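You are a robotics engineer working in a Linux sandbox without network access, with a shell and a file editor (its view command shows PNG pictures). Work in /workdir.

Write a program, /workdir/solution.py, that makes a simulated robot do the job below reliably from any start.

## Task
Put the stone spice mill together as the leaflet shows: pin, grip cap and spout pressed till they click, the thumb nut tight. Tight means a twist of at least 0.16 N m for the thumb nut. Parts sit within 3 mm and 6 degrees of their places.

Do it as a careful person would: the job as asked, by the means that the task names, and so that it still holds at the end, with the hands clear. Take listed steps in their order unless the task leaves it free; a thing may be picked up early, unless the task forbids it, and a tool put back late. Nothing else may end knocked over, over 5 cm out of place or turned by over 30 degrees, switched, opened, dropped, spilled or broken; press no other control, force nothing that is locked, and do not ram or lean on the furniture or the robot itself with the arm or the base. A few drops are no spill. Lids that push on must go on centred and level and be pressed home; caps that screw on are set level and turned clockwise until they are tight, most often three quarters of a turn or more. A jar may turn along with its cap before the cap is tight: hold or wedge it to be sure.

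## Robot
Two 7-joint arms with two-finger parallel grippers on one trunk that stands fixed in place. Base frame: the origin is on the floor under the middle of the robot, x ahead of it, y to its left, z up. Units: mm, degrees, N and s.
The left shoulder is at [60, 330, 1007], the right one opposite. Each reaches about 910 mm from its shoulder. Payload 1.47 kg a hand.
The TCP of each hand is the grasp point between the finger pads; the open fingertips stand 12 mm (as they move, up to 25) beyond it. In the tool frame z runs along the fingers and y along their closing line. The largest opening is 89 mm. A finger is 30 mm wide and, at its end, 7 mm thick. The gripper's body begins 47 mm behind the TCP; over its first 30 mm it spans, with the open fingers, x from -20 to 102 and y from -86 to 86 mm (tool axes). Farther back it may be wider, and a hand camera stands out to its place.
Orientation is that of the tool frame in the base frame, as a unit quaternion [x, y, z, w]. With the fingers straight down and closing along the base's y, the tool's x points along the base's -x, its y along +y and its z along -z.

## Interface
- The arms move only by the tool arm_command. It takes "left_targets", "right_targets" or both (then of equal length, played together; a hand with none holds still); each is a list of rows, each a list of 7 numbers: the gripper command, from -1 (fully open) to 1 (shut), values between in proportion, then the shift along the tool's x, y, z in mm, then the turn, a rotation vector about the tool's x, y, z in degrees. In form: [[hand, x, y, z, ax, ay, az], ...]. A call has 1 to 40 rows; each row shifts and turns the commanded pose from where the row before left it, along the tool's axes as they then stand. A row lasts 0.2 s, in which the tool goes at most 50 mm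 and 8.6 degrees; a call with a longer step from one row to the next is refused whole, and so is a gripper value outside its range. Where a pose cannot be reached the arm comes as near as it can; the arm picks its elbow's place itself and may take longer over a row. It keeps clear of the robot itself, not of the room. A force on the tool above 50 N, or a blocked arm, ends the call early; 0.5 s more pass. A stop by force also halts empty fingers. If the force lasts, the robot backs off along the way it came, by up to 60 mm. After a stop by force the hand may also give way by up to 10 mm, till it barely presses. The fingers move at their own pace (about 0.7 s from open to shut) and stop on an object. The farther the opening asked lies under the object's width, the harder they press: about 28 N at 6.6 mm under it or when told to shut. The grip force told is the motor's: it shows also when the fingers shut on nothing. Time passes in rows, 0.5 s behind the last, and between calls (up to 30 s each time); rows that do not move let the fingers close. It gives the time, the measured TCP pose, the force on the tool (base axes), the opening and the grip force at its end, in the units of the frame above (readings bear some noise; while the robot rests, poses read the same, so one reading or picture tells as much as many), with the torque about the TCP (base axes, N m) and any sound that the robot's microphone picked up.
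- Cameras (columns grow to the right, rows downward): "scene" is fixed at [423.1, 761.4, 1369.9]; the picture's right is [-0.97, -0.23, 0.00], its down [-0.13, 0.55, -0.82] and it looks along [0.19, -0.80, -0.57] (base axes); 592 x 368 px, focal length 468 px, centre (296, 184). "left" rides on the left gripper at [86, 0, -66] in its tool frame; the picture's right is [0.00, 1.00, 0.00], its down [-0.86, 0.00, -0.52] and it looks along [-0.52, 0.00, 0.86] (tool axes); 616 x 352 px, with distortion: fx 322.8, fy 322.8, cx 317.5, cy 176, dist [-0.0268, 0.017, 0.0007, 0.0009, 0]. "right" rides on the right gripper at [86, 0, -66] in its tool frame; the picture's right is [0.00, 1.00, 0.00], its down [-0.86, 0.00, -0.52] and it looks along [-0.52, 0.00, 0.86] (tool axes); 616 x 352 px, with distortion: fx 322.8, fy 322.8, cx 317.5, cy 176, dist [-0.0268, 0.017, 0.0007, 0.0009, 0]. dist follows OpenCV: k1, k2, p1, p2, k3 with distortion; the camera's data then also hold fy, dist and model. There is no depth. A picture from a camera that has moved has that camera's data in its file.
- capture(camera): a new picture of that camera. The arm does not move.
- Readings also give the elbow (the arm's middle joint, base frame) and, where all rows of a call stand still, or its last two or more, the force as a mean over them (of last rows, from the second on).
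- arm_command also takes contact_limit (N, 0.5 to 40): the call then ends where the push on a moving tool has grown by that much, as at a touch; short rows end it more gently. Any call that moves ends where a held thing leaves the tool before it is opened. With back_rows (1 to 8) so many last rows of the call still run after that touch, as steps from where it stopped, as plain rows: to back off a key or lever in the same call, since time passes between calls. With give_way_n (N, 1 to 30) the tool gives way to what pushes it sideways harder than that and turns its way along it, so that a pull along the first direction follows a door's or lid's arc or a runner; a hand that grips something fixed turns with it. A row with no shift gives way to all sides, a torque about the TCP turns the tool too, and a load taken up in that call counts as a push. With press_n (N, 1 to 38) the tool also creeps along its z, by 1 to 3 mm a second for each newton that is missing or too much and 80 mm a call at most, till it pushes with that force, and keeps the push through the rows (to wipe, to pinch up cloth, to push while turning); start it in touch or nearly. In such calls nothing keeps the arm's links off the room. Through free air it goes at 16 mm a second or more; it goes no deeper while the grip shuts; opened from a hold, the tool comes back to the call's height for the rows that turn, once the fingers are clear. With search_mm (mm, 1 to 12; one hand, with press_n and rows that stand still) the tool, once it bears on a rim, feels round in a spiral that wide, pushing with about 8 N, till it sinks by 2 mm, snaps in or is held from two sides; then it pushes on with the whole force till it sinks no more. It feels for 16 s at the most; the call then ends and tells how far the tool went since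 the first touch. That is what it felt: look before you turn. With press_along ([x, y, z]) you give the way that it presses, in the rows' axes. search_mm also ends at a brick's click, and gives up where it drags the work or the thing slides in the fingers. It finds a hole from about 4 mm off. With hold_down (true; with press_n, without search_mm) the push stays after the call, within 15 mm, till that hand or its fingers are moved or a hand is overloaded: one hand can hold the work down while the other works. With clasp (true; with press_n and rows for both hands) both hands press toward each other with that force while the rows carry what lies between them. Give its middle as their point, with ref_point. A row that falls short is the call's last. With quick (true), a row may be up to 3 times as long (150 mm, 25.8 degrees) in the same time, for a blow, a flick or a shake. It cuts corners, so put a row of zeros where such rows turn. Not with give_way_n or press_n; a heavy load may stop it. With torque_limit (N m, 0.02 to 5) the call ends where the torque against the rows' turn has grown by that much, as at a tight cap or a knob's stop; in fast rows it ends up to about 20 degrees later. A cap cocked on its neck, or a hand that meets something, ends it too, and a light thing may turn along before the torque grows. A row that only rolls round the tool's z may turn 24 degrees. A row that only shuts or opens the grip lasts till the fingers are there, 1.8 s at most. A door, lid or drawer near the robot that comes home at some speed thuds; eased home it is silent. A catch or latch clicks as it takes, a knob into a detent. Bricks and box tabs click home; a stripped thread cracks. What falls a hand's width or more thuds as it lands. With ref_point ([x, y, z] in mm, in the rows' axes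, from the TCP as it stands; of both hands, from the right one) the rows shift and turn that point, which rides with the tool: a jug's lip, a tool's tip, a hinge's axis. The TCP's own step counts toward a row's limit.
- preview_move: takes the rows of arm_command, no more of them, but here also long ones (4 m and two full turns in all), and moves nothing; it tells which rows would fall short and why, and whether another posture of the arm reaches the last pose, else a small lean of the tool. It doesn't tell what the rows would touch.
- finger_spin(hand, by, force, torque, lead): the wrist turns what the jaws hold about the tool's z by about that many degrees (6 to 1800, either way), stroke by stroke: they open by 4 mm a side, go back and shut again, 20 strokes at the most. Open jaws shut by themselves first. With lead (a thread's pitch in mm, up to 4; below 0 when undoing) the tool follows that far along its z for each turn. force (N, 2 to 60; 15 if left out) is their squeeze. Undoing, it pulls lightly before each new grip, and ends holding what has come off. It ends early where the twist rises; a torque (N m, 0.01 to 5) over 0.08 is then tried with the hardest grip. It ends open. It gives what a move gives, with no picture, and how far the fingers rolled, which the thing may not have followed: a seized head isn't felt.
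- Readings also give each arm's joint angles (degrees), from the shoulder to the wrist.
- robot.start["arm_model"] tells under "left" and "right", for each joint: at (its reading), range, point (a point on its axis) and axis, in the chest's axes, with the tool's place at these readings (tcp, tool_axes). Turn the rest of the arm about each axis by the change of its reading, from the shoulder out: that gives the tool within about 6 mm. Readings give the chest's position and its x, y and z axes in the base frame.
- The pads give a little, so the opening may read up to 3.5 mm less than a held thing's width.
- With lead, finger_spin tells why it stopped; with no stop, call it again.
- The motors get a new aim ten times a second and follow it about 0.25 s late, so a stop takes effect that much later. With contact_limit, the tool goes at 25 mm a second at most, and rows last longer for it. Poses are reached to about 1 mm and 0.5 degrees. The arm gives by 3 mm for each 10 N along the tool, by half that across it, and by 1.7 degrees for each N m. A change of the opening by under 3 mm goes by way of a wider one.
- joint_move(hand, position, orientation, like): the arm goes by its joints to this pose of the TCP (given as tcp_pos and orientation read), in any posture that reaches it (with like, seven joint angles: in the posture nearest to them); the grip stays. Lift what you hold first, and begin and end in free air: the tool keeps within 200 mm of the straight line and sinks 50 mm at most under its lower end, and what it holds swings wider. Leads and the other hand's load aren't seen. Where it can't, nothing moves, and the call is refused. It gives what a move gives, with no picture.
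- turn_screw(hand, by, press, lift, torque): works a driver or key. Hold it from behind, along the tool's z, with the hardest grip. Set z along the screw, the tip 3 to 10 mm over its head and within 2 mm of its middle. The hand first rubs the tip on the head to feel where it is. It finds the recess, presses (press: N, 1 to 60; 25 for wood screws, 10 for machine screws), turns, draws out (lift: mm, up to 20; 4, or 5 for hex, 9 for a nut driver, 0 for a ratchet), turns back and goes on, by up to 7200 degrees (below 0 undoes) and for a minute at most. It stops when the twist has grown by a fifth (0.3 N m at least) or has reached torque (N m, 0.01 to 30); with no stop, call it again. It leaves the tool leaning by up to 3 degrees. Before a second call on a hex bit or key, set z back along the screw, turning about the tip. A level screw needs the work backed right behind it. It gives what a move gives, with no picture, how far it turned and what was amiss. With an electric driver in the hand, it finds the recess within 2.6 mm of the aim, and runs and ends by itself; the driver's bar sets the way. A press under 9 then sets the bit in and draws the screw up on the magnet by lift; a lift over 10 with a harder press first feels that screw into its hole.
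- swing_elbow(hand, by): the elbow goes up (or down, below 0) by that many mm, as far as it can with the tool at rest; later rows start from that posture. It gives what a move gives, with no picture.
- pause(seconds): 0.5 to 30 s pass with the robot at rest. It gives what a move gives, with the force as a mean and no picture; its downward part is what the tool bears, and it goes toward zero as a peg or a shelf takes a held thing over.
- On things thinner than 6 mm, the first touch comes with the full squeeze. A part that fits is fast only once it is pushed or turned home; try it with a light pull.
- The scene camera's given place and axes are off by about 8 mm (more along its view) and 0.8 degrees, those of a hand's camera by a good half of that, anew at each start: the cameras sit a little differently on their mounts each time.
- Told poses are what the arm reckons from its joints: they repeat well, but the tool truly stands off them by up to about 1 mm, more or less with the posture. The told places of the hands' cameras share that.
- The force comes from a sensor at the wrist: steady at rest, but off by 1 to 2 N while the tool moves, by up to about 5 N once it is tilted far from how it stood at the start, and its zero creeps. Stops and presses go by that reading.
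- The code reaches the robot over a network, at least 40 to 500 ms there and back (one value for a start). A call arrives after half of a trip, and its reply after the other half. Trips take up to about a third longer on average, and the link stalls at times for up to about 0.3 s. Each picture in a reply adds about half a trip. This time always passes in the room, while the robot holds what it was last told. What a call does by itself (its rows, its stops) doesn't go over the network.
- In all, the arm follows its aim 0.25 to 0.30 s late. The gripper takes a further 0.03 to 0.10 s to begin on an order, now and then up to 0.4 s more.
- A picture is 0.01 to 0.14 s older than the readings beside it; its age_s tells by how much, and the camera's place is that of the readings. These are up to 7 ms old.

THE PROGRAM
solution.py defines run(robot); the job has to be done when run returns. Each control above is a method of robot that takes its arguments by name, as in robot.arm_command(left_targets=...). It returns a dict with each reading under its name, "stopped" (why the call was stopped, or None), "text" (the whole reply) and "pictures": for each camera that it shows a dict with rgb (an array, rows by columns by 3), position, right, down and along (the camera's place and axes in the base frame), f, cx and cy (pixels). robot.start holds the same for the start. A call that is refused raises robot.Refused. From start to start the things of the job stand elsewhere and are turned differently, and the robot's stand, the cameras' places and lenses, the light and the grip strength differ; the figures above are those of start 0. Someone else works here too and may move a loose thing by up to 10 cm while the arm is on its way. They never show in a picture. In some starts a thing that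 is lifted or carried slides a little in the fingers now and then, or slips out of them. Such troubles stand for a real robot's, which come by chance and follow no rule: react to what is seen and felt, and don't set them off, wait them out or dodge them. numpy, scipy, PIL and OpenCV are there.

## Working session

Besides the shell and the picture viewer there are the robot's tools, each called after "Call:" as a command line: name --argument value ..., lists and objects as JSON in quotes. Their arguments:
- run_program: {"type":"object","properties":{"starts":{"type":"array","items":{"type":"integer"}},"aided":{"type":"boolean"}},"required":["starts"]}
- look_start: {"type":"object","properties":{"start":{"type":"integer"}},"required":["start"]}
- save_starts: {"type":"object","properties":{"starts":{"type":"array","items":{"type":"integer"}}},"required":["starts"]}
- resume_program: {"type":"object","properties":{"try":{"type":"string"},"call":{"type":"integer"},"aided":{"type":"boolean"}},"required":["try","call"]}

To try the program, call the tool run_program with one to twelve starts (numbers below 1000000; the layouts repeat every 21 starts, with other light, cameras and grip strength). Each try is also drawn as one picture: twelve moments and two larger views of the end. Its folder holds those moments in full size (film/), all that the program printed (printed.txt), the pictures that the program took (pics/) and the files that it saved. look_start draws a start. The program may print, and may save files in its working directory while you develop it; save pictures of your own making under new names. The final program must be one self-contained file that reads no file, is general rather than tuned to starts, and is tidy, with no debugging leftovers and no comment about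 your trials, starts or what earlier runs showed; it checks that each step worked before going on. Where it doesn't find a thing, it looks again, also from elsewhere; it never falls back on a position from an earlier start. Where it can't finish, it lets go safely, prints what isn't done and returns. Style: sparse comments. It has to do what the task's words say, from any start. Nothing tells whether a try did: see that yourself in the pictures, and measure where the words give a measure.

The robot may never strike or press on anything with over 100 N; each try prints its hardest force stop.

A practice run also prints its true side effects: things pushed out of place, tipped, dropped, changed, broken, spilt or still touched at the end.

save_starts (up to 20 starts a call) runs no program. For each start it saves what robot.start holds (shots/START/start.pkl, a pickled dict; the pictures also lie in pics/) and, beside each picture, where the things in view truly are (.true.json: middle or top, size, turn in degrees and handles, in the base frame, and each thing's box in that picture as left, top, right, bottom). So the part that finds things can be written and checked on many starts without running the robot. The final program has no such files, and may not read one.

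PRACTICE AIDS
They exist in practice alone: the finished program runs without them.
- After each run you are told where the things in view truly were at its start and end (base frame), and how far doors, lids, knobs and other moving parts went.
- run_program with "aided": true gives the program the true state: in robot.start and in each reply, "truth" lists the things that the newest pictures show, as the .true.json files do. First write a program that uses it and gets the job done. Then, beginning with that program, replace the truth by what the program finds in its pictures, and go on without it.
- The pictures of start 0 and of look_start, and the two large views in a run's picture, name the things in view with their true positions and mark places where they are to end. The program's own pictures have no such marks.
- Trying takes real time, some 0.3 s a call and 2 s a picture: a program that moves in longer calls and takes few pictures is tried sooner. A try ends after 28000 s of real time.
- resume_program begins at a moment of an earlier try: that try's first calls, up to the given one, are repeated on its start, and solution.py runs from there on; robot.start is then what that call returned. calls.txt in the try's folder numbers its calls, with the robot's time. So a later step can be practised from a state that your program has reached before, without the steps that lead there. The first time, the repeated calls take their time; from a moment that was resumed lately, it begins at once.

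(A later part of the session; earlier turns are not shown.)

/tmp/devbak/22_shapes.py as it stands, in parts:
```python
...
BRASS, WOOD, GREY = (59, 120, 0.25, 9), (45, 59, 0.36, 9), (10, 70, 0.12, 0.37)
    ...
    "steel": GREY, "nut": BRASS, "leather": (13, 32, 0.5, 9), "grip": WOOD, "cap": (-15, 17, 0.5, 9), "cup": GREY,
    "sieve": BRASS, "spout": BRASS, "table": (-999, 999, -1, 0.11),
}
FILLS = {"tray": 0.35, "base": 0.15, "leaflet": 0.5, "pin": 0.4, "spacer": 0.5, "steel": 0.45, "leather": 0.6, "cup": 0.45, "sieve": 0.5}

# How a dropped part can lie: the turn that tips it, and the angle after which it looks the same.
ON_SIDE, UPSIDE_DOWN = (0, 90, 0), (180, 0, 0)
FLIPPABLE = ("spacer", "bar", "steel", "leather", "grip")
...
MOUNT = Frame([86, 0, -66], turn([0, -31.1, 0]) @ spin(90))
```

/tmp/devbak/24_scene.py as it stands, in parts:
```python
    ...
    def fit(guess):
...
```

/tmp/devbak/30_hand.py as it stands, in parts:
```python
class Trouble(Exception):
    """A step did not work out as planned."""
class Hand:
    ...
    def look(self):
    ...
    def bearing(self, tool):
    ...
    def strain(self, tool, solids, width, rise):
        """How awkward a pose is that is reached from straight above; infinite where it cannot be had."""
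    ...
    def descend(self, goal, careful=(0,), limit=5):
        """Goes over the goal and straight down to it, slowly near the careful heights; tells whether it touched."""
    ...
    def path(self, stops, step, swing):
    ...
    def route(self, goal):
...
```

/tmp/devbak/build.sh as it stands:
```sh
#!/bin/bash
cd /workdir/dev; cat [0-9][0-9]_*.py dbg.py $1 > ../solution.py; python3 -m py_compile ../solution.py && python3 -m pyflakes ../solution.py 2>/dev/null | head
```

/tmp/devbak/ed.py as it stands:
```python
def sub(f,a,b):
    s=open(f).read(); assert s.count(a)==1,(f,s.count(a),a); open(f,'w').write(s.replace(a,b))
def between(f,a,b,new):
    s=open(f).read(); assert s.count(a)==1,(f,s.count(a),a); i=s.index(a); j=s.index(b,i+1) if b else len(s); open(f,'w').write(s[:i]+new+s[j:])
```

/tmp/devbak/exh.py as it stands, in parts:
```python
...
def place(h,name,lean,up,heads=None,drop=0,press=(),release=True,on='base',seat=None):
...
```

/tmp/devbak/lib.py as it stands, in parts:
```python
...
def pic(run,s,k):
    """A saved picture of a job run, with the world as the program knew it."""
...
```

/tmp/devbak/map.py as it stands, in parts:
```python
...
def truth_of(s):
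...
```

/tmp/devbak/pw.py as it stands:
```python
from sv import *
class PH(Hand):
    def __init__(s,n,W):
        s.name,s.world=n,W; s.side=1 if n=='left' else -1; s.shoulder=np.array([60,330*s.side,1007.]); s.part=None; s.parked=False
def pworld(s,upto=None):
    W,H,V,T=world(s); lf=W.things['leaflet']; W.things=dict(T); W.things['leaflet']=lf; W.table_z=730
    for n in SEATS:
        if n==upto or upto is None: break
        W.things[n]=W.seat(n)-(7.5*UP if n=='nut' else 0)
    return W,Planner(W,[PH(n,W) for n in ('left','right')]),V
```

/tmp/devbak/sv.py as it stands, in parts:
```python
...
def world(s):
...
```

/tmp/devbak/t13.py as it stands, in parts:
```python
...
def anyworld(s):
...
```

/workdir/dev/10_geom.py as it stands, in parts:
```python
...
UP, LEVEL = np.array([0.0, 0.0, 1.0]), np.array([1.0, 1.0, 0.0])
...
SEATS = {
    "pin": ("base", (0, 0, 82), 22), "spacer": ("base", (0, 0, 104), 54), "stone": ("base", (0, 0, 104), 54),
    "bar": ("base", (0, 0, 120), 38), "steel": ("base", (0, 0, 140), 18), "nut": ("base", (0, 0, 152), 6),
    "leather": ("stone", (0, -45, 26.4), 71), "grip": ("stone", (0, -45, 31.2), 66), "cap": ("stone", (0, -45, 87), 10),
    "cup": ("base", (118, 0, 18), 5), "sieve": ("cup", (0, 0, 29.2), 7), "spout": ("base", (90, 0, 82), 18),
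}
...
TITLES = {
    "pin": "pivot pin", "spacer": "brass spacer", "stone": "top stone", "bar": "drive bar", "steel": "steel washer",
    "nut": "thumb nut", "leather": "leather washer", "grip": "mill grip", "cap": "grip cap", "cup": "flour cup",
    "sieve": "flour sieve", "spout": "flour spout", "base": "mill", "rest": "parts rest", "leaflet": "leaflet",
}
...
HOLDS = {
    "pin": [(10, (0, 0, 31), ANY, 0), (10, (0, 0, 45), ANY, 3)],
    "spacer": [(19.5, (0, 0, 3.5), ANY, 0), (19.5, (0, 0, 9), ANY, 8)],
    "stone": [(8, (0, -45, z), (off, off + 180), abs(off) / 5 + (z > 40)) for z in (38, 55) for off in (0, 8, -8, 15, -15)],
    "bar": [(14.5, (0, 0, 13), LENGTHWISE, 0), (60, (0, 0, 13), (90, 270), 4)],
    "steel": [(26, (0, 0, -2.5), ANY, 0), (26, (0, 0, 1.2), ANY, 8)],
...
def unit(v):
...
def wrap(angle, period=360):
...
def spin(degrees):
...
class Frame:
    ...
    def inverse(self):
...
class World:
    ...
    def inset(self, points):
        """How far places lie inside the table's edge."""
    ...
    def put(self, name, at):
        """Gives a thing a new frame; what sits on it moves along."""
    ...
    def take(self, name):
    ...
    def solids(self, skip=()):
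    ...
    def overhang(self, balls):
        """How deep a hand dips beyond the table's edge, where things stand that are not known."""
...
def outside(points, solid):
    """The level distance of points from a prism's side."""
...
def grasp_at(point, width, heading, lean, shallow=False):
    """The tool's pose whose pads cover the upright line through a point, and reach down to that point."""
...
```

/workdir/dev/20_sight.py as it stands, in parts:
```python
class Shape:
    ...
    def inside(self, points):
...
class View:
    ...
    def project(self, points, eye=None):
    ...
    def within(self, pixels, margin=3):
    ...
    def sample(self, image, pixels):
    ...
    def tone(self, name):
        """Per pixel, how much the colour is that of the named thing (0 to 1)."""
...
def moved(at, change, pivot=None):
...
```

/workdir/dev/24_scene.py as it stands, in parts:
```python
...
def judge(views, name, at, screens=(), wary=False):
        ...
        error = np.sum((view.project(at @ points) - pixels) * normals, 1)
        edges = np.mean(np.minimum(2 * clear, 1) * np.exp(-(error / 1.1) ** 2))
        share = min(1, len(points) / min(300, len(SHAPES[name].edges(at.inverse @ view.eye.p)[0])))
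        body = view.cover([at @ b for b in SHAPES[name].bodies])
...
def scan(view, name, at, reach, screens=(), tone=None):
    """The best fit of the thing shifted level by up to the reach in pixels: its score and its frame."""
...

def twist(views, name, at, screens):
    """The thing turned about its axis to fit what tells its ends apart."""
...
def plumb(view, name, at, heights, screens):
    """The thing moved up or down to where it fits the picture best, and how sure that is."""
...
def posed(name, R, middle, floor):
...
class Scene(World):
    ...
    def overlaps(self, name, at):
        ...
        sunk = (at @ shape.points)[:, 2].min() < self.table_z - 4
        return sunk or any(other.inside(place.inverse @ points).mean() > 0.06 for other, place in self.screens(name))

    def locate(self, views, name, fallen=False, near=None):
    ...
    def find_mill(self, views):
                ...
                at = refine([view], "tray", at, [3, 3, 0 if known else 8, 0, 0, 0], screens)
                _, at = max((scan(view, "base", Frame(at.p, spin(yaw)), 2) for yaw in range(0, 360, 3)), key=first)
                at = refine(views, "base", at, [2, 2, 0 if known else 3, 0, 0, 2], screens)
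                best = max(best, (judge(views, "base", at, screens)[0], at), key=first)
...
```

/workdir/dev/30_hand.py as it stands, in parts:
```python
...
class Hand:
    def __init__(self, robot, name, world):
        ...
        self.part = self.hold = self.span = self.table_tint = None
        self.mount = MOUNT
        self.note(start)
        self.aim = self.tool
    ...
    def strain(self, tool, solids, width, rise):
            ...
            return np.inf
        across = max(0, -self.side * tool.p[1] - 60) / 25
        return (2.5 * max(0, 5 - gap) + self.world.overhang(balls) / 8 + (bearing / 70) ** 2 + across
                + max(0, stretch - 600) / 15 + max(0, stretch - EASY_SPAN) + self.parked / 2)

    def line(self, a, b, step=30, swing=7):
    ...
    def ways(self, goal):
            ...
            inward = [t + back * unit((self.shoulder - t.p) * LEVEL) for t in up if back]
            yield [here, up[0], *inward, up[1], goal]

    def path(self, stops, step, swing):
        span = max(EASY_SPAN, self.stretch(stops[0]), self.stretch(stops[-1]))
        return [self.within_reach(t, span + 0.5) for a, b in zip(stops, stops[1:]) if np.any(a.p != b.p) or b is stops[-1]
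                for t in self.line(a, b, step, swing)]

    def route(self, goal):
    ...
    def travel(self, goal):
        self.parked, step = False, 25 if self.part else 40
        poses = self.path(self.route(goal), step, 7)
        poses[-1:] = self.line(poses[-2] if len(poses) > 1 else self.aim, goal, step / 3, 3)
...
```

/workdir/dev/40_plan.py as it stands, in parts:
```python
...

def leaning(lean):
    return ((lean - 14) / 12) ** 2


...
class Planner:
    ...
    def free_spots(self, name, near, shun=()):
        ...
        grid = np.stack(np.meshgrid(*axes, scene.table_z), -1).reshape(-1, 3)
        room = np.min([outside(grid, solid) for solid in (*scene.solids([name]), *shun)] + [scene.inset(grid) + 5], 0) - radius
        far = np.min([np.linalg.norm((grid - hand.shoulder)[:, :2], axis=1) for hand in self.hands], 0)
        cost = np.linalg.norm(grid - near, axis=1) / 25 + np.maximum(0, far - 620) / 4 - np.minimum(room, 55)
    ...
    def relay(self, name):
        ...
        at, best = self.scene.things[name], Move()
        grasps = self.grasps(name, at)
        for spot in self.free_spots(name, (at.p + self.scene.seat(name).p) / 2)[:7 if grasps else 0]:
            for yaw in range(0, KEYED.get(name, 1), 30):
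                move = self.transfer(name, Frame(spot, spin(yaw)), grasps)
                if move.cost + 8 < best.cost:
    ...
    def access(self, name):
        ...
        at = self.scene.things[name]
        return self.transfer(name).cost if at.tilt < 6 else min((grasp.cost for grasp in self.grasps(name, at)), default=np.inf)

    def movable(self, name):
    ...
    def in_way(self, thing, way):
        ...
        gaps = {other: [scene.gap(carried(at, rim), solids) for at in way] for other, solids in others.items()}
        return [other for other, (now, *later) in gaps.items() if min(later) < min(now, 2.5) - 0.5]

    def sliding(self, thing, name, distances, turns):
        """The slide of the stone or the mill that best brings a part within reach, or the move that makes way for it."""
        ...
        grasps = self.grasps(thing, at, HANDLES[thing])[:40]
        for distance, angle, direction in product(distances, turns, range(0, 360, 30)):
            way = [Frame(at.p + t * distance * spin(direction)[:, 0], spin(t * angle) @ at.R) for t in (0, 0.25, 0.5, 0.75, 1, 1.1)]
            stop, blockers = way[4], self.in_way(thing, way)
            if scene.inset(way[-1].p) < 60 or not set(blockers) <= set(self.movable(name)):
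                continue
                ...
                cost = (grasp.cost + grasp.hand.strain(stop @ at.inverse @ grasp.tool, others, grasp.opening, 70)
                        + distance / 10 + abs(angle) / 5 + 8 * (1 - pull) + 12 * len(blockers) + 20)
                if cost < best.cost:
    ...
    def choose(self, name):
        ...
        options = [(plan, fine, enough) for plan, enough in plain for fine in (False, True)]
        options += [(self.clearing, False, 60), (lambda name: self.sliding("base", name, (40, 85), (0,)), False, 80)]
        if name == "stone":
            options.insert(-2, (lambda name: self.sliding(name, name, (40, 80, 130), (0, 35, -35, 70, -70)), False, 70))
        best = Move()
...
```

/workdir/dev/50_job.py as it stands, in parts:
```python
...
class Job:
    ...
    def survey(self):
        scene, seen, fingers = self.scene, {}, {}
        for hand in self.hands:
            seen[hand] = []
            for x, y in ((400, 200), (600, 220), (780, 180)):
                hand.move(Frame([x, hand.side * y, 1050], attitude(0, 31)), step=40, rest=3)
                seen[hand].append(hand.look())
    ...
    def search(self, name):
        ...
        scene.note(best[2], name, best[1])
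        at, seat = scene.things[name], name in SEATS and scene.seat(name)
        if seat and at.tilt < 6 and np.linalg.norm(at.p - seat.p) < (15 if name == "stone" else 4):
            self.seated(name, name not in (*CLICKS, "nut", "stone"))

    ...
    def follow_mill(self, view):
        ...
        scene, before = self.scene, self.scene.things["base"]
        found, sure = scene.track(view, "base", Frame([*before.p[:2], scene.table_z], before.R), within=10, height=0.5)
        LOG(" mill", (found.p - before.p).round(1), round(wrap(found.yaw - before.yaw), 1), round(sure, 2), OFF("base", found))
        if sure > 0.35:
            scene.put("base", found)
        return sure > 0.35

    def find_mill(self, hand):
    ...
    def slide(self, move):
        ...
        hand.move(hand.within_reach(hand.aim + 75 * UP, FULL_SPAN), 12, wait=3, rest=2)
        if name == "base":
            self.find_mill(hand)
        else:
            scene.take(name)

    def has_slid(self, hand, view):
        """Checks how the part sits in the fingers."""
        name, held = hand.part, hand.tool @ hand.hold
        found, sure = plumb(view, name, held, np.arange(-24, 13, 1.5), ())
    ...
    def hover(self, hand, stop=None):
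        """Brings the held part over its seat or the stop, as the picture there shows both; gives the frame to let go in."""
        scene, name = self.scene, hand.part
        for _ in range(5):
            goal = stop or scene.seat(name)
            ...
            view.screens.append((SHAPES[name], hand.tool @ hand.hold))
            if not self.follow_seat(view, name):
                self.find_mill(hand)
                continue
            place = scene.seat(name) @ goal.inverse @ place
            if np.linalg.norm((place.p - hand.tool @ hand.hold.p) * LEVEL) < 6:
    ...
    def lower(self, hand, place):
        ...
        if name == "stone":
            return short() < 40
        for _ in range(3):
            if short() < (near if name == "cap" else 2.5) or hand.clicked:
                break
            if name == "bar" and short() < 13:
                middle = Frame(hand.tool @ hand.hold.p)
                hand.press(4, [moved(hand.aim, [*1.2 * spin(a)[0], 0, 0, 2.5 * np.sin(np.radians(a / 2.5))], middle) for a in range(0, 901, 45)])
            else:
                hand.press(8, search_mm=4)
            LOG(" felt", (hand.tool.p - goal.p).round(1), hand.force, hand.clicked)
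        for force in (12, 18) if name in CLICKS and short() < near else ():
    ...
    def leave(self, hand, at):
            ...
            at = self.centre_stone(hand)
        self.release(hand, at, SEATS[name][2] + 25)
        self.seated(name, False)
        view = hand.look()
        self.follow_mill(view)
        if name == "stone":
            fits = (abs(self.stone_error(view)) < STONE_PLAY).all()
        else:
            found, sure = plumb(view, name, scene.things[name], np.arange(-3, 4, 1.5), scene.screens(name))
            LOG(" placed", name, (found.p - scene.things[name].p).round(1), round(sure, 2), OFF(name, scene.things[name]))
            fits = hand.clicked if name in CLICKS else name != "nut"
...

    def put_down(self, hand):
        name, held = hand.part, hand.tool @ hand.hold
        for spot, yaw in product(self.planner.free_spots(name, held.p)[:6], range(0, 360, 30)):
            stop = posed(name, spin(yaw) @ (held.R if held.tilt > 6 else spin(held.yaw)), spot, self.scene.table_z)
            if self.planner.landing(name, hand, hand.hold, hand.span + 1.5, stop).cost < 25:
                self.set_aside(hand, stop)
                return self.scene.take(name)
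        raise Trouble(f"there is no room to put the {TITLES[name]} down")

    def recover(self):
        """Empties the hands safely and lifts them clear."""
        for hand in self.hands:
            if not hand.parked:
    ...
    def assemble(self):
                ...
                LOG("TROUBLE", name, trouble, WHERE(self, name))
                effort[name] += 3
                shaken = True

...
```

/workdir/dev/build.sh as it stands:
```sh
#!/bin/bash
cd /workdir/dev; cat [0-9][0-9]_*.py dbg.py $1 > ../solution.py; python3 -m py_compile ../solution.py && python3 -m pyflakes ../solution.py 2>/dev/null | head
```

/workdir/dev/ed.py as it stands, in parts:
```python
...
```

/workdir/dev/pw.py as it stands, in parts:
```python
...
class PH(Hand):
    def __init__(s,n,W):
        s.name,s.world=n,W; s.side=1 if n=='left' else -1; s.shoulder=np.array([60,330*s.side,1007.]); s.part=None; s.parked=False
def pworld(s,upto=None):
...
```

View /tmp/m.png

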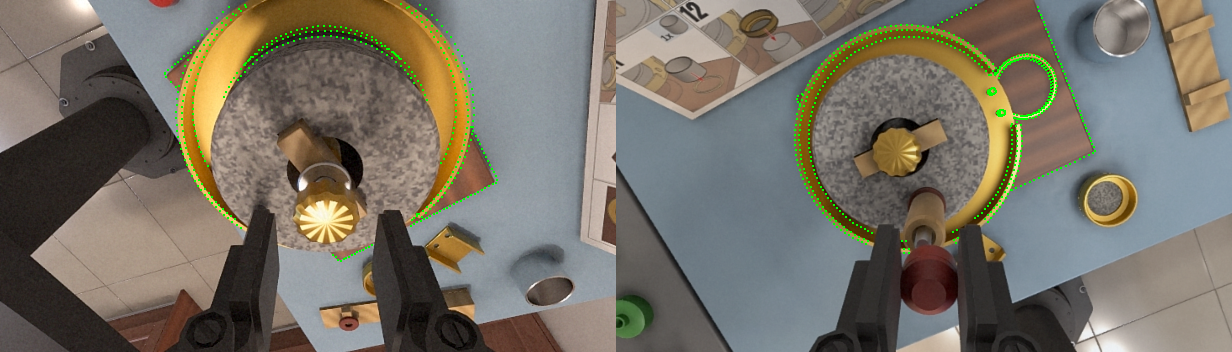

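```bash
cd /workdir/dev; cat > /tmp/e.py <<'EOF'
import sys; sys.path.insert(0,'/workdir/dev')
from ed import *
f='/workdir/dev/22_shapes.py'
sub(f,'''"spout": BRASS, "table": (-999, 999, -1, 0.11),''','''"spout": BRASS, "plate": (27, 41, 0.42, 9), "table": (-999, 999, -1, 0.11),''')
sub(f,'''"cup": 0.45, "sieve": 0.5}
''','''"cup": 0.45, "sieve": 0.5}
CRISPNESS = {"stone": 0.65}
APRON = np.array([(x, y, 16.5) for x in range(98, 156, 8) for y in range(-82, 83, 8) if np.hypot(x - 118, y) > 36])
''')
f='/workdir/dev/24_scene.py'
sub(f,'''np.exp(-(error / 1.1) ** 2))
''','''np.exp(-(error / 1.1) ** 2)) / CRISPNESS.get(name, 1)
''')
sub(f,'''def twist(views''','''def apron(view, at):
    """Whether the picture shows the mill's plate (1) or the table (-1) where the plate reaches out under the spout."""
    pixels = view.project(at @ APRON)
    return np.mean((view.sample(view.tone("plate"), pixels) - view.sample(view.tone("table"), pixels)) * view.within(pixels))


def twist(views''')
sub(f,'''                _, at = max((scan(view, "base", Frame(at.p, spin(yaw)), 2) for yaw in range(0, 360, 3)), key=first)
''','''                turned = [scan(view, "base", Frame(at.p, spin(yaw)), 2) for yaw in range(0, 360, 3)]
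                _, at = max(turned, key=lambda fit: fit[0] + 0.3 * np.mean([apron(other, fit[1]) for other in views]))
''')
sub(f,'''        return sunk or any(other.inside(place.inverse @ points).mean() > 0.06 for other, place in self.screens(name))
''','''        return sunk or not self.near_seat(name, at, 6) and any(
            other.inside(place.inverse @ points).mean() > 0.06 for other, place in self.screens(name))

    def near_seat(self, name, at, within):
        seat = name in SEATS and self.seat(name)
        return bool(seat) and at.tilt < 6 and np.linalg.norm(at.p - seat.p) < within
''')
f='/workdir/dev/30_hand.py'
sub(f,'''        self.mount = MOUNT
''','''        self.mount, self.heading_for, self.mishaps = MOUNT, None, []
''')
sub(f,'''        across = max(0, -self.side * tool.p[1] - 60) / 25
        return (2.5 * max(0, 5 - gap) + self.world.overhang(balls) / 8 + (bearing / 70) ** 2 + across
''','''        across = max(0, -self.side * tool.p[1] - 60) / 25
        repeats = sum(np.linalg.norm((tool.p - pose.p)[:2]) < 25 and np.sum(tool.R * pose.R) > 2.9 for pose in self.mishaps)
        return (2.5 * max(0, 5 - gap) + self.world.overhang(balls) / 8 + (bearing / 70) ** 2 + across + 6 * repeats
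''')
sub(f,'''        self.parked, step = False, 25 if self.part else 40
''','''        self.parked, self.heading_for, step = False, goal, 25 if self.part else 40
''')
sub(f,'''            yield [here, up[0], *inward, up[1], goal]
''','''            yield [here, up[0], *inward, up[1], goal]
        for height, reach, angle in product((0, 80, 170), (90, 180), range(0, 360, 45)):
            aside = reach * spin(angle)[:, 0]
            up = [Frame([*t.p[:2], low + height], t.R) for t in (here, goal)]
            yield [here, up[0], up[1] + aside, goal + aside, goal]
            yield [here, here + aside, up[0] + aside, up[1], goal]
''')
f='/workdir/dev/40_plan.py'
sub(f,'''

def leaning(lean):''','''

def dragged(name, at, handle, shift):
    """The frames that a thing goes through as it is drawn along; the stone swings about its peg."""
    way = [at]
    for _ in range(8):
        point = way[-1] @ handle
        swing = np.degrees(np.cross(unit((point - way[-1].p) * LEVEL), shift / 8)[2] / 86) * (name == "stone")
        way.append(moved(way[-1], [*shift / 8, 0, 0, swing], Frame(point)))
    return way[::2]


def leaning(lean):''')
sub(f,'''def sliding(self, thing, name, distances, turns):''','''def sliding(self, thing, name, distances):''')
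sub(f,'''        for distance, angle, direction in product(distances, turns, range(0, 360, 30)):
            way = [Frame(at.p + t * distance * spin(direction)[:, 0], spin(t * angle) @ at.R) for t in (0, 0.25, 0.5, 0.75, 1, 1.1)]
            stop, blockers = way[4], self.in_way(thing, way)
            if scene.inset(way[-1].p) < 60 or''','''        for distance, direction in product(distances, range(0, 360, 15 if thing == name else 30)):
            way = dragged(thing, at, HANDLES[thing][0][1], distance * spin(direction)[:, 0])
            stop, blockers = way[-1], self.in_way(thing, way)
            if scene.inset(stop.p) < 65 or''')
sub(f,'''+ distance / 10 + abs(angle) / 5 + 8 * (1 - pull)''','''+ distance / 10 + 8 * (1 - pull)''')
sub(f,'''min(now, 2.5) - 0.5]''','''min(now, 4) - 0.5]''')
sub(f,'''self.sliding("base", name, (40, 85), (0,))''','''self.sliding("base", name, (40, 85))''')
sub(f,'''self.sliding(name, name, (40, 80, 130), (0, 35, -35, 70, -70))''','''self.sliding(name, name, (40, 80, 130, 180))''')
f='/workdir/dev/50_job.py'
sub(f,'''        at, seat = scene.things[name], name in SEATS and scene.seat(name)
        if seat and at.tilt < 6 and np.linalg.norm(at.p - seat.p) < (15 if name == "stone" else 4):
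''','''        if scene.near_seat(name, scene.things[name], 15 if name == "stone" else 6):
''')
sub(f,'''        found, sure = scene.track(view, "base", Frame([*before.p[:2], scene.table_z], before.R), within=10, height=0.5)
        LOG(" mill", (found.p - before.p).round(1), round(wrap(found.yaw - before.yaw), 1), round(sure, 2), OFF("base", found))
        if sure > 0.35:
            scene.put("base", found)
        return sure > 0.35
''','''        found, sure = None, -1
        for rise in (0, -1.5, 1.5):
            if sure < 0.68:
                guess = Frame([*before.p[:2], scene.table_z + rise], before.R)
                found, sure = max((found, sure), scene.track(view, "base", guess, within=10, height=0.5), key=itemgetter(1))
        LOG(" mill", (found.p - before.p).round(1), round(wrap(found.yaw - before.yaw), 1), round(sure, 2), OFF("base", found))
        if sure < 0.35 or apron(view, found) < -0.3:
            return False
        scene.put("base", found)
        return True
''')
sub(f,'''        if name == "base":
            self.find_mill(hand)
        else:
            scene.take(name)
''','''        if name == "base":
            return self.find_mill(hand)
        found, sure = scene.track(hand.look(), name, scene.things[name], within=15, swing=24)
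        LOG(" slid to", (found.p - scene.things[name].p).round(1), round(wrap(found.yaw - after.yaw)), round(sure, 2), OFF(name, found))
        scene.put(name, found)
        if sure < 0.55:
            scene.take(name)
''')
sub(f,'''        scene, name = self.scene, hand.part
        for _ in range(5):''','''        scene, name, measured = self.scene, hand.part, False
        for _ in range(5):''')
sub(f,'''            if not self.follow_seat(view, name):
                self.find_mill(hand)
                continue
''','''            if not self.follow_seat(view, name) and not measured:
                self.find_mill(hand)
                measured = True
                continue
''')
sub(f,'''            return short() < 40
        for _ in range(3):
            if short() < (near if name == "cap" else 2.5) or hand.clicked:
                break
''','''            return short() < 40
        if name in ("leather", "grip") and short() < SEATS[name][2] - drop - 6:
            if short() > near:
                hand.descend(goal, limit=7)
            return True
        for _ in range(3):
            if short() < (near if name in ("cap", "sieve") else 2.5) or hand.clicked:
                break
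            near = 1.4 if name == "sieve" else near
''')
sub(f,'''        self.release(hand, at, SEATS[name][2] + 25)
        self.seated(name, False)
        view = hand.look()
        self.follow_mill(view)
        if name == "stone":
            fits = (abs(self.stone_error(view)) < STONE_PLAY).all()
        else:
            found, sure = plumb(view, name, scene.things[name], np.arange(-3, 4, 1.5), scene.screens(name))
''','''        astray = (hand.tool @ hand.hold.p - at.p) * LEVEL
        self.release(hand, at, SEATS[name][2] + 25)
        self.seated(name, False)
        view = hand.look()
        self.follow_mill(view)
        if name == "stone":
            fits = (abs(self.stone_error(view)) < STONE_PLAY).all()
        else:
            found, sure = max((plumb(view, name, scene.things[name] + share * astray, np.arange(-3, 4, 1.5), scene.screens(name))
                               for share in (0, 0.5, 1)), key=itemgetter(1))
''')
between(f,'''    def put_down(self''','''    def recover(self''','''    def put_down(self, hand):
        name, held, best = hand.part, hand.tool @ hand.hold, (np.inf, None)
        for spot, yaw in product(self.planner.free_spots(name, held.p), range(0, 360, 30)):
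            if best[0] > 25:
                stop = posed(name, spin(yaw) @ (held.R if held.tilt > 6 else spin(held.yaw)), spot, self.scene.table_z)
                best = min(best, (self.planner.landing(name, hand, hand.hold, hand.span + 1.5, stop).cost, stop), key=first)
        if best[1] is None:
            raise Trouble(f"there is no room to put the {TITLES[name]} down")
        self.set_aside(hand, best[1])
        self.scene.take(name)

''')
sub(f,'''                effort[name] += 3
''','''                for hand in self.hands:
                    hand.mishaps += [hand.heading_for] * (not hand.parked)
                effort[name] += 3
''')
EOF
python3 /tmp/e.py; sed -i 's/s.part=None; s.parked=False/s.part=None; s.parked=False; s.mishaps=[]/' pw.py; export OMP_NUM_THREADS=1; cat > t34.py <<'EOF'
from pw import *
for s,k in ((34,50),(34,54),(29,24),(29,80)):
    v,W=pic(19,s,k); q,m=W.find_mill([v]); print(s,k,round(q,2),m and (v.truth['base'].p-m.p,wrap(v.truth['base'].yaw-m.yaw),apron(v,m),apron(v,W.things['base'])))
# route
v,W=pic(19,29,78); H=[PH(n,W) for n in ('left','right')]; P=Planner(W,H); m=P.choose('cup'); h=m.grasp.hand; at=W.things['cup']
h.part='cup'; h.hold=m.grasp.tool.inverse@at; h.aim=m.grasp.tool+22*UP; h.width=h.asked=51; h.joints=np.array([0,0,0,0,0,0,h.bearing(h.aim)]); W.take('cup')
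goal=W.seat('cup'); pl=P.landing('cup',h,h.hold,52,goal).place; t0=time.time()
print(m.cost,h.name,goal.p,W.things['base'].yaw,[t.p.round() for t in h.route(Frame(goal.p+P.rise('cup',goal)*UP,pl.R)@h.hold.inverse)],time.time()-t0)
EOF
python3 t34.py; python3 t13.py 13 7 17 10| sed 's/ |  */|/g; s/||*/|/g'; python3 -c "
from map import truth_of
print({s:(truth_of(s)['base'].yaw, truth_of(s)['stone'].p) for s in ('8','7','13')})"
```

```text
34 50 0.6 (array([0.2 , 0.27, 0.4 ]), np.float64(0.05956394080348559), np.float32(0.84272915), np.float32(0.8475974))
34 54 0.51 (array([0.04, 0.33, 0.4 ]), np.float64(1.6667936185468193), np.float32(0.8637041), np.float32(0.850706))
29 24 0.14 (array([-32.42,   1.83,   0.83]), np.float64(-5.17718872971875), np.float32(0.114035085), np.float32(-0.5863162))
29 80 0.67 (array([-0.28, -1.68,  0.83]), np.float64(0.4104356291763338), np.float32(0.8596281), np.float32(0.87340415))
20.937625992544966 left [757.78  18.4  747.17] 9.617756089352017 [array([579., 163., 803.]), array([579., 163., 996.]), array([849.,  18., 996.]), array([849.,  18., 826.]), array([759.,  18., 826.])] 1.9286317825317383
13: | stone FAIL (5s)| | strokes l L30 130| | | |15s
7: | stone 36 (left, 0, 28, 105) b-6 SLIDE [-31.  24.] y-6 THEN | | strokes l L12 105| | | |15s
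17: | stone 36 (left, 0, 28, 105) b-3 SLIDE [-31.  23.] y-8 THEN | | strokes l L18 90| | | |17s
10: |sieve 75 (right, 0, 14, 0) b-7 to [  9. -90.] y0 THEN base 63 (left, 8, 14, 435) b3 SLIDE [-85.   0.] y0 THEN  (25s)| | |strokes l L0 115| | | |34s
{'8': (np.float64(10.0), array([760., 235., 730.])), '7': (np.float64(-132.0), array([910., 209., 730.])), '13': (np.float64(92.0), array([801., 361., 730.]))}
```

```bash
cd /workdir/dev; export OMP_NUM_THREADS=1; cat > t35.py <<'EOF'
from t13 import *
W,P=anyworld('13')
for n in ('pin','spacer'): W.things[n]=W.seat(n); W.carriers[n]='base'
at=W.things['stone']; print(at.p,at.yaw,W.corners.round(),W.inset(at.p),{n:a.p[:2].round().tolist() for n,a in W.things.items() if np.linalg.norm(a.p-at.p)<260})
G=P.grasps('stone',at,HANDLES['stone']); print(len(G),[(round(g.cost),g.key) for g in G[:40:8]], P.access('stone'))
for d in (40,80,130,180):
    for a in range(0,360,15):
        way=dragged('stone',at,HANDLES['stone'][0][1],d*spin(a)[:,0]); st=way[-1]; b=P.in_way('stone',way)
        if W.inset(st.p)<55 or set(b)-set(P.movable('stone')): continue
        oth=W.solids(['stone',*b]); c=min(g.hand.strain(st@at.inverse@g.tool,oth,g.opening,70) for g in G[:40])
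        P.fine=False; o=P.supposing('stone',st,lambda:P.access('stone'),b)
        print(d,a,st.p[:2].round(),round(st.yaw),b,round(W.inset(st.p)),round(c,1),round(o,1),end=' | ')
EOF
python3 t35.py
```

```text
[801. 361. 730.] 76.0 [[ 490.  395.]
 [ 490. -277.]
 [1050. -277.]
 [1050.  395.]] 33.98486328125 {'stone': [801.0, 361.0], 'bar': [667.0, 260.0], 'grip': [768.0, 248.0], 'spout': [597.0, 248.0]}
37 [(1, ('left', 0, 28, 285)), (3, ('left', 0, 21, 315)), (4, ('left', 0, 28, 240)), (7, ('left', 0, 42, 255)), (13, ('left', 0, 42, 345))] inf
40 270 [809. 338.] 52 [] 57 0.0 inf | 40 285 [818. 337.] 55 [] 58 0.0 inf | 40 300 [826. 338.] 60 [] 57 0.0 inf | 80 225 [769. 334.] 25 [] 61 0.0 inf | 80 240 [786. 322.] 25 [] 73 0.0 inf | 80 255 [803. 313.] 28 [] 82 0.0 inf | 80 330 [873. 328.] 66 [] 67 1.3 inf | 130 210 [733. 330.] -2 [] 65 0.0 inf | 130 225 [755. 303.] -3 ['grip'] 92 0.0 inf | 130 240 [779. 283.] 1 ['grip'] 112 0.0 inf | 130 345 [927. 328.] 75 [] 67 inf inf | 180 210 [709. 300.] -27 ['bar'] 95 0.3 inf | 180 225 [735. 264.] -23 ['bar', 'grip'] 131 0.2 inf | 
```

```bash
cd /workdir/dev; export OMP_NUM_THREADS=1; cat > /tmp/e.py <<'EOF'
import sys; sys.path.insert(0,'/workdir/dev')
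from ed import *
f='/workdir/dev/40_plan.py'
sub(f,'''        return self.transfer(name).cost if at.tilt < 6 else min((grasp.cost for grasp in self.grasps(name, at)), default=np.inf)
''','''        grasps = self.grasps(name, at)
        taking = min(map(first, grasps), default=np.inf)
        return min(self.transfer(name, None, grasps).cost, taking + 40) if at.tilt < 6 else taking
''')
sub(f,'''scene.inset(stop.p) < 65''','''scene.inset(stop.p) < 50''')
EOF
python3 /tmp/e.py; python3 t13.py 13 7 10| sed 's/ |  */|/g; s/||*/|/g'
```

```text
13: | stone 78 (left, 0, 28, 285) b-0 SLIDE [ -1. -21.] y-26 THEN stone FAIL (15s)| | strokes l L30 130| | | |25s
7: | stone 36 (left, 0, 28, 105) b-6 SLIDE [-31.  24.] y-6 THEN | | strokes l L12 105| | | |15s
10: |sieve 75 (right, 0, 14, 0) b-7 to [  9. -90.] y0 THEN base 63 (left, 8, 14, 435) b3 SLIDE [-85.   0.] y0 THEN  (24s)| | |strokes l L0 115| | | |33s
```

```bash
cd /workdir/dev; export OMP_NUM_THREADS=1; cat > t35.py <<'EOF'
from t13 import *
W,P=anyworld('13')
for n in ('pin','spacer'): W.things[n]=W.seat(n); W.carriers[n]='base'
at=W.things['stone']; P.fine=False
print('spots',P.free_spots('stone',at.p))
for fine in (False,True):
  P.fine=fine; goal=W.seat('stone'); L=[]
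  for h in P.hands:
    for i,(w,pt,hs,pen) in enumerate(HOLDS['stone']):
        for lean in range(0,50,3 if fine else 7):
            for hd in hs:
                c=h.strain(grasp_at(goal@pt,w,goal.yaw+hd,lean),W.solids(['stone']),w+9,88)+pen+leaning(lean)
                if c<99: L.append((round(c),h.name[0],pt[2],lean,hd))
  print(sorted(L)[:14],len(L))
P.fine=False
for x,y in ((800,340),(770,335),(735,330),(700,330),(660,330)):
    print(x,y,[(yaw,round(P.supposing('stone',Frame([x,y,730],spin(yaw)),lambda:min(999,P.transfer('stone').cost)))) for yaw in range(0,360,30)])
EOF
python3 t35.py | sed 's/([0-9]*, 999),* *//g'
```

```text
spots []
[(7, 'l', 38, 28, 195), (7, 'l', 38, 35, 188), (7, 'l', 38, 35, 195), (8, 'l', 55, 28, 195), (8, 'l', 55, 35, 188), (9, 'l', 38, 42, 180), (9, 'l', 38, 42, 188), (9, 'l', 38, 42, 195), (9, 'l', 55, 35, 195), (10, 'l', 55, 42, 188), (10, 'l', 55, 42, 195), (10, 'r', 38, 42, -15), (11, 'l', 38, 28, 188), (11, 'l', 38, 49, 180)] 29
[(7, 'l', 38, 27, 195), (7, 'l', 38, 30, 188), (7, 'l', 38, 30, 195), (7, 'l', 38, 33, 188), (7, 'l', 38, 33, 195), (7, 'l', 38, 36, 188), (8, 'l', 38, 36, 195), (8, 'l', 38, 39, 188), (8, 'l', 38, 39, 195), (8, 'l', 55, 30, 195), (8, 'l', 55, 33, 188), (8, 'l', 55, 33, 195), (9, 'l', 38, 42, 180), (9, 'l', 38, 42, 188)] 55
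800 340 [(120, 9), (150, 7), (180, 7), (210, 7), (240, 8), (270, 16), ]
770 335 [(120, 8), (150, 7), (180, 7), (210, 7), (240, 8), (270, 11), ]
735 330 [(90, 10), (120, 7), (150, 7), (180, 7), (210, 7), (240, 8), (270, 9), ]
700 330 [(60, 17), (90, 8), (120, 7), (150, 7), (180, 7), (210, 7), (240, 8), (270, 9), (300, 20), ]
660 330 [(60, 9), (90, 8), (120, 7), (150, 7), (180, 7), (210, 7), (240, 8), (270, 9), (300, 12), ]
```

```bash
cd /workdir/dev; export OMP_NUM_THREADS=1; cat > /tmp/e.py <<'EOF'
import sys; sys.path.insert(0,'/workdir/dev')
from ed import *
f='/workdir/dev/40_plan.py'
sub(f,'''        room = np.min([outside(grid, solid) for solid in (*scene.solids([name]), *shun)] + [scene.inset(grid) + 5], 0) - radius
''','''        room = np.min([outside(grid, solid) for solid in (*scene.solids([name]), *shun)], 0)
        room = np.minimum(room, scene.inset(grid) + max(5, radius - 30)) - radius
''')
EOF
python3 /tmp/e.py; python3 t13.py 13 4| sed 's/ |  */|/g; s/||*/|/g'
```

```text
13: | stone 32 (left, 4, 49, -15) b60 to [-241.  -18.] y14 THEN | | strokes l L30 130| | | |13s
4: | stone 14 (left, 0, 14, 180) b-41 to [  1. -34.] y131 THEN | | strokes l L24 80| | | spout 18 (right, 0, 14, 0) b-26 to [-25.  15.] y131 THEN  (6s)|19s
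```

```bash
cd /workdir/dev; ./build.sh; mkdir -p old/v20; cp [0-9]*.py dbg.py old/v20/
```

```text
(no output)
```

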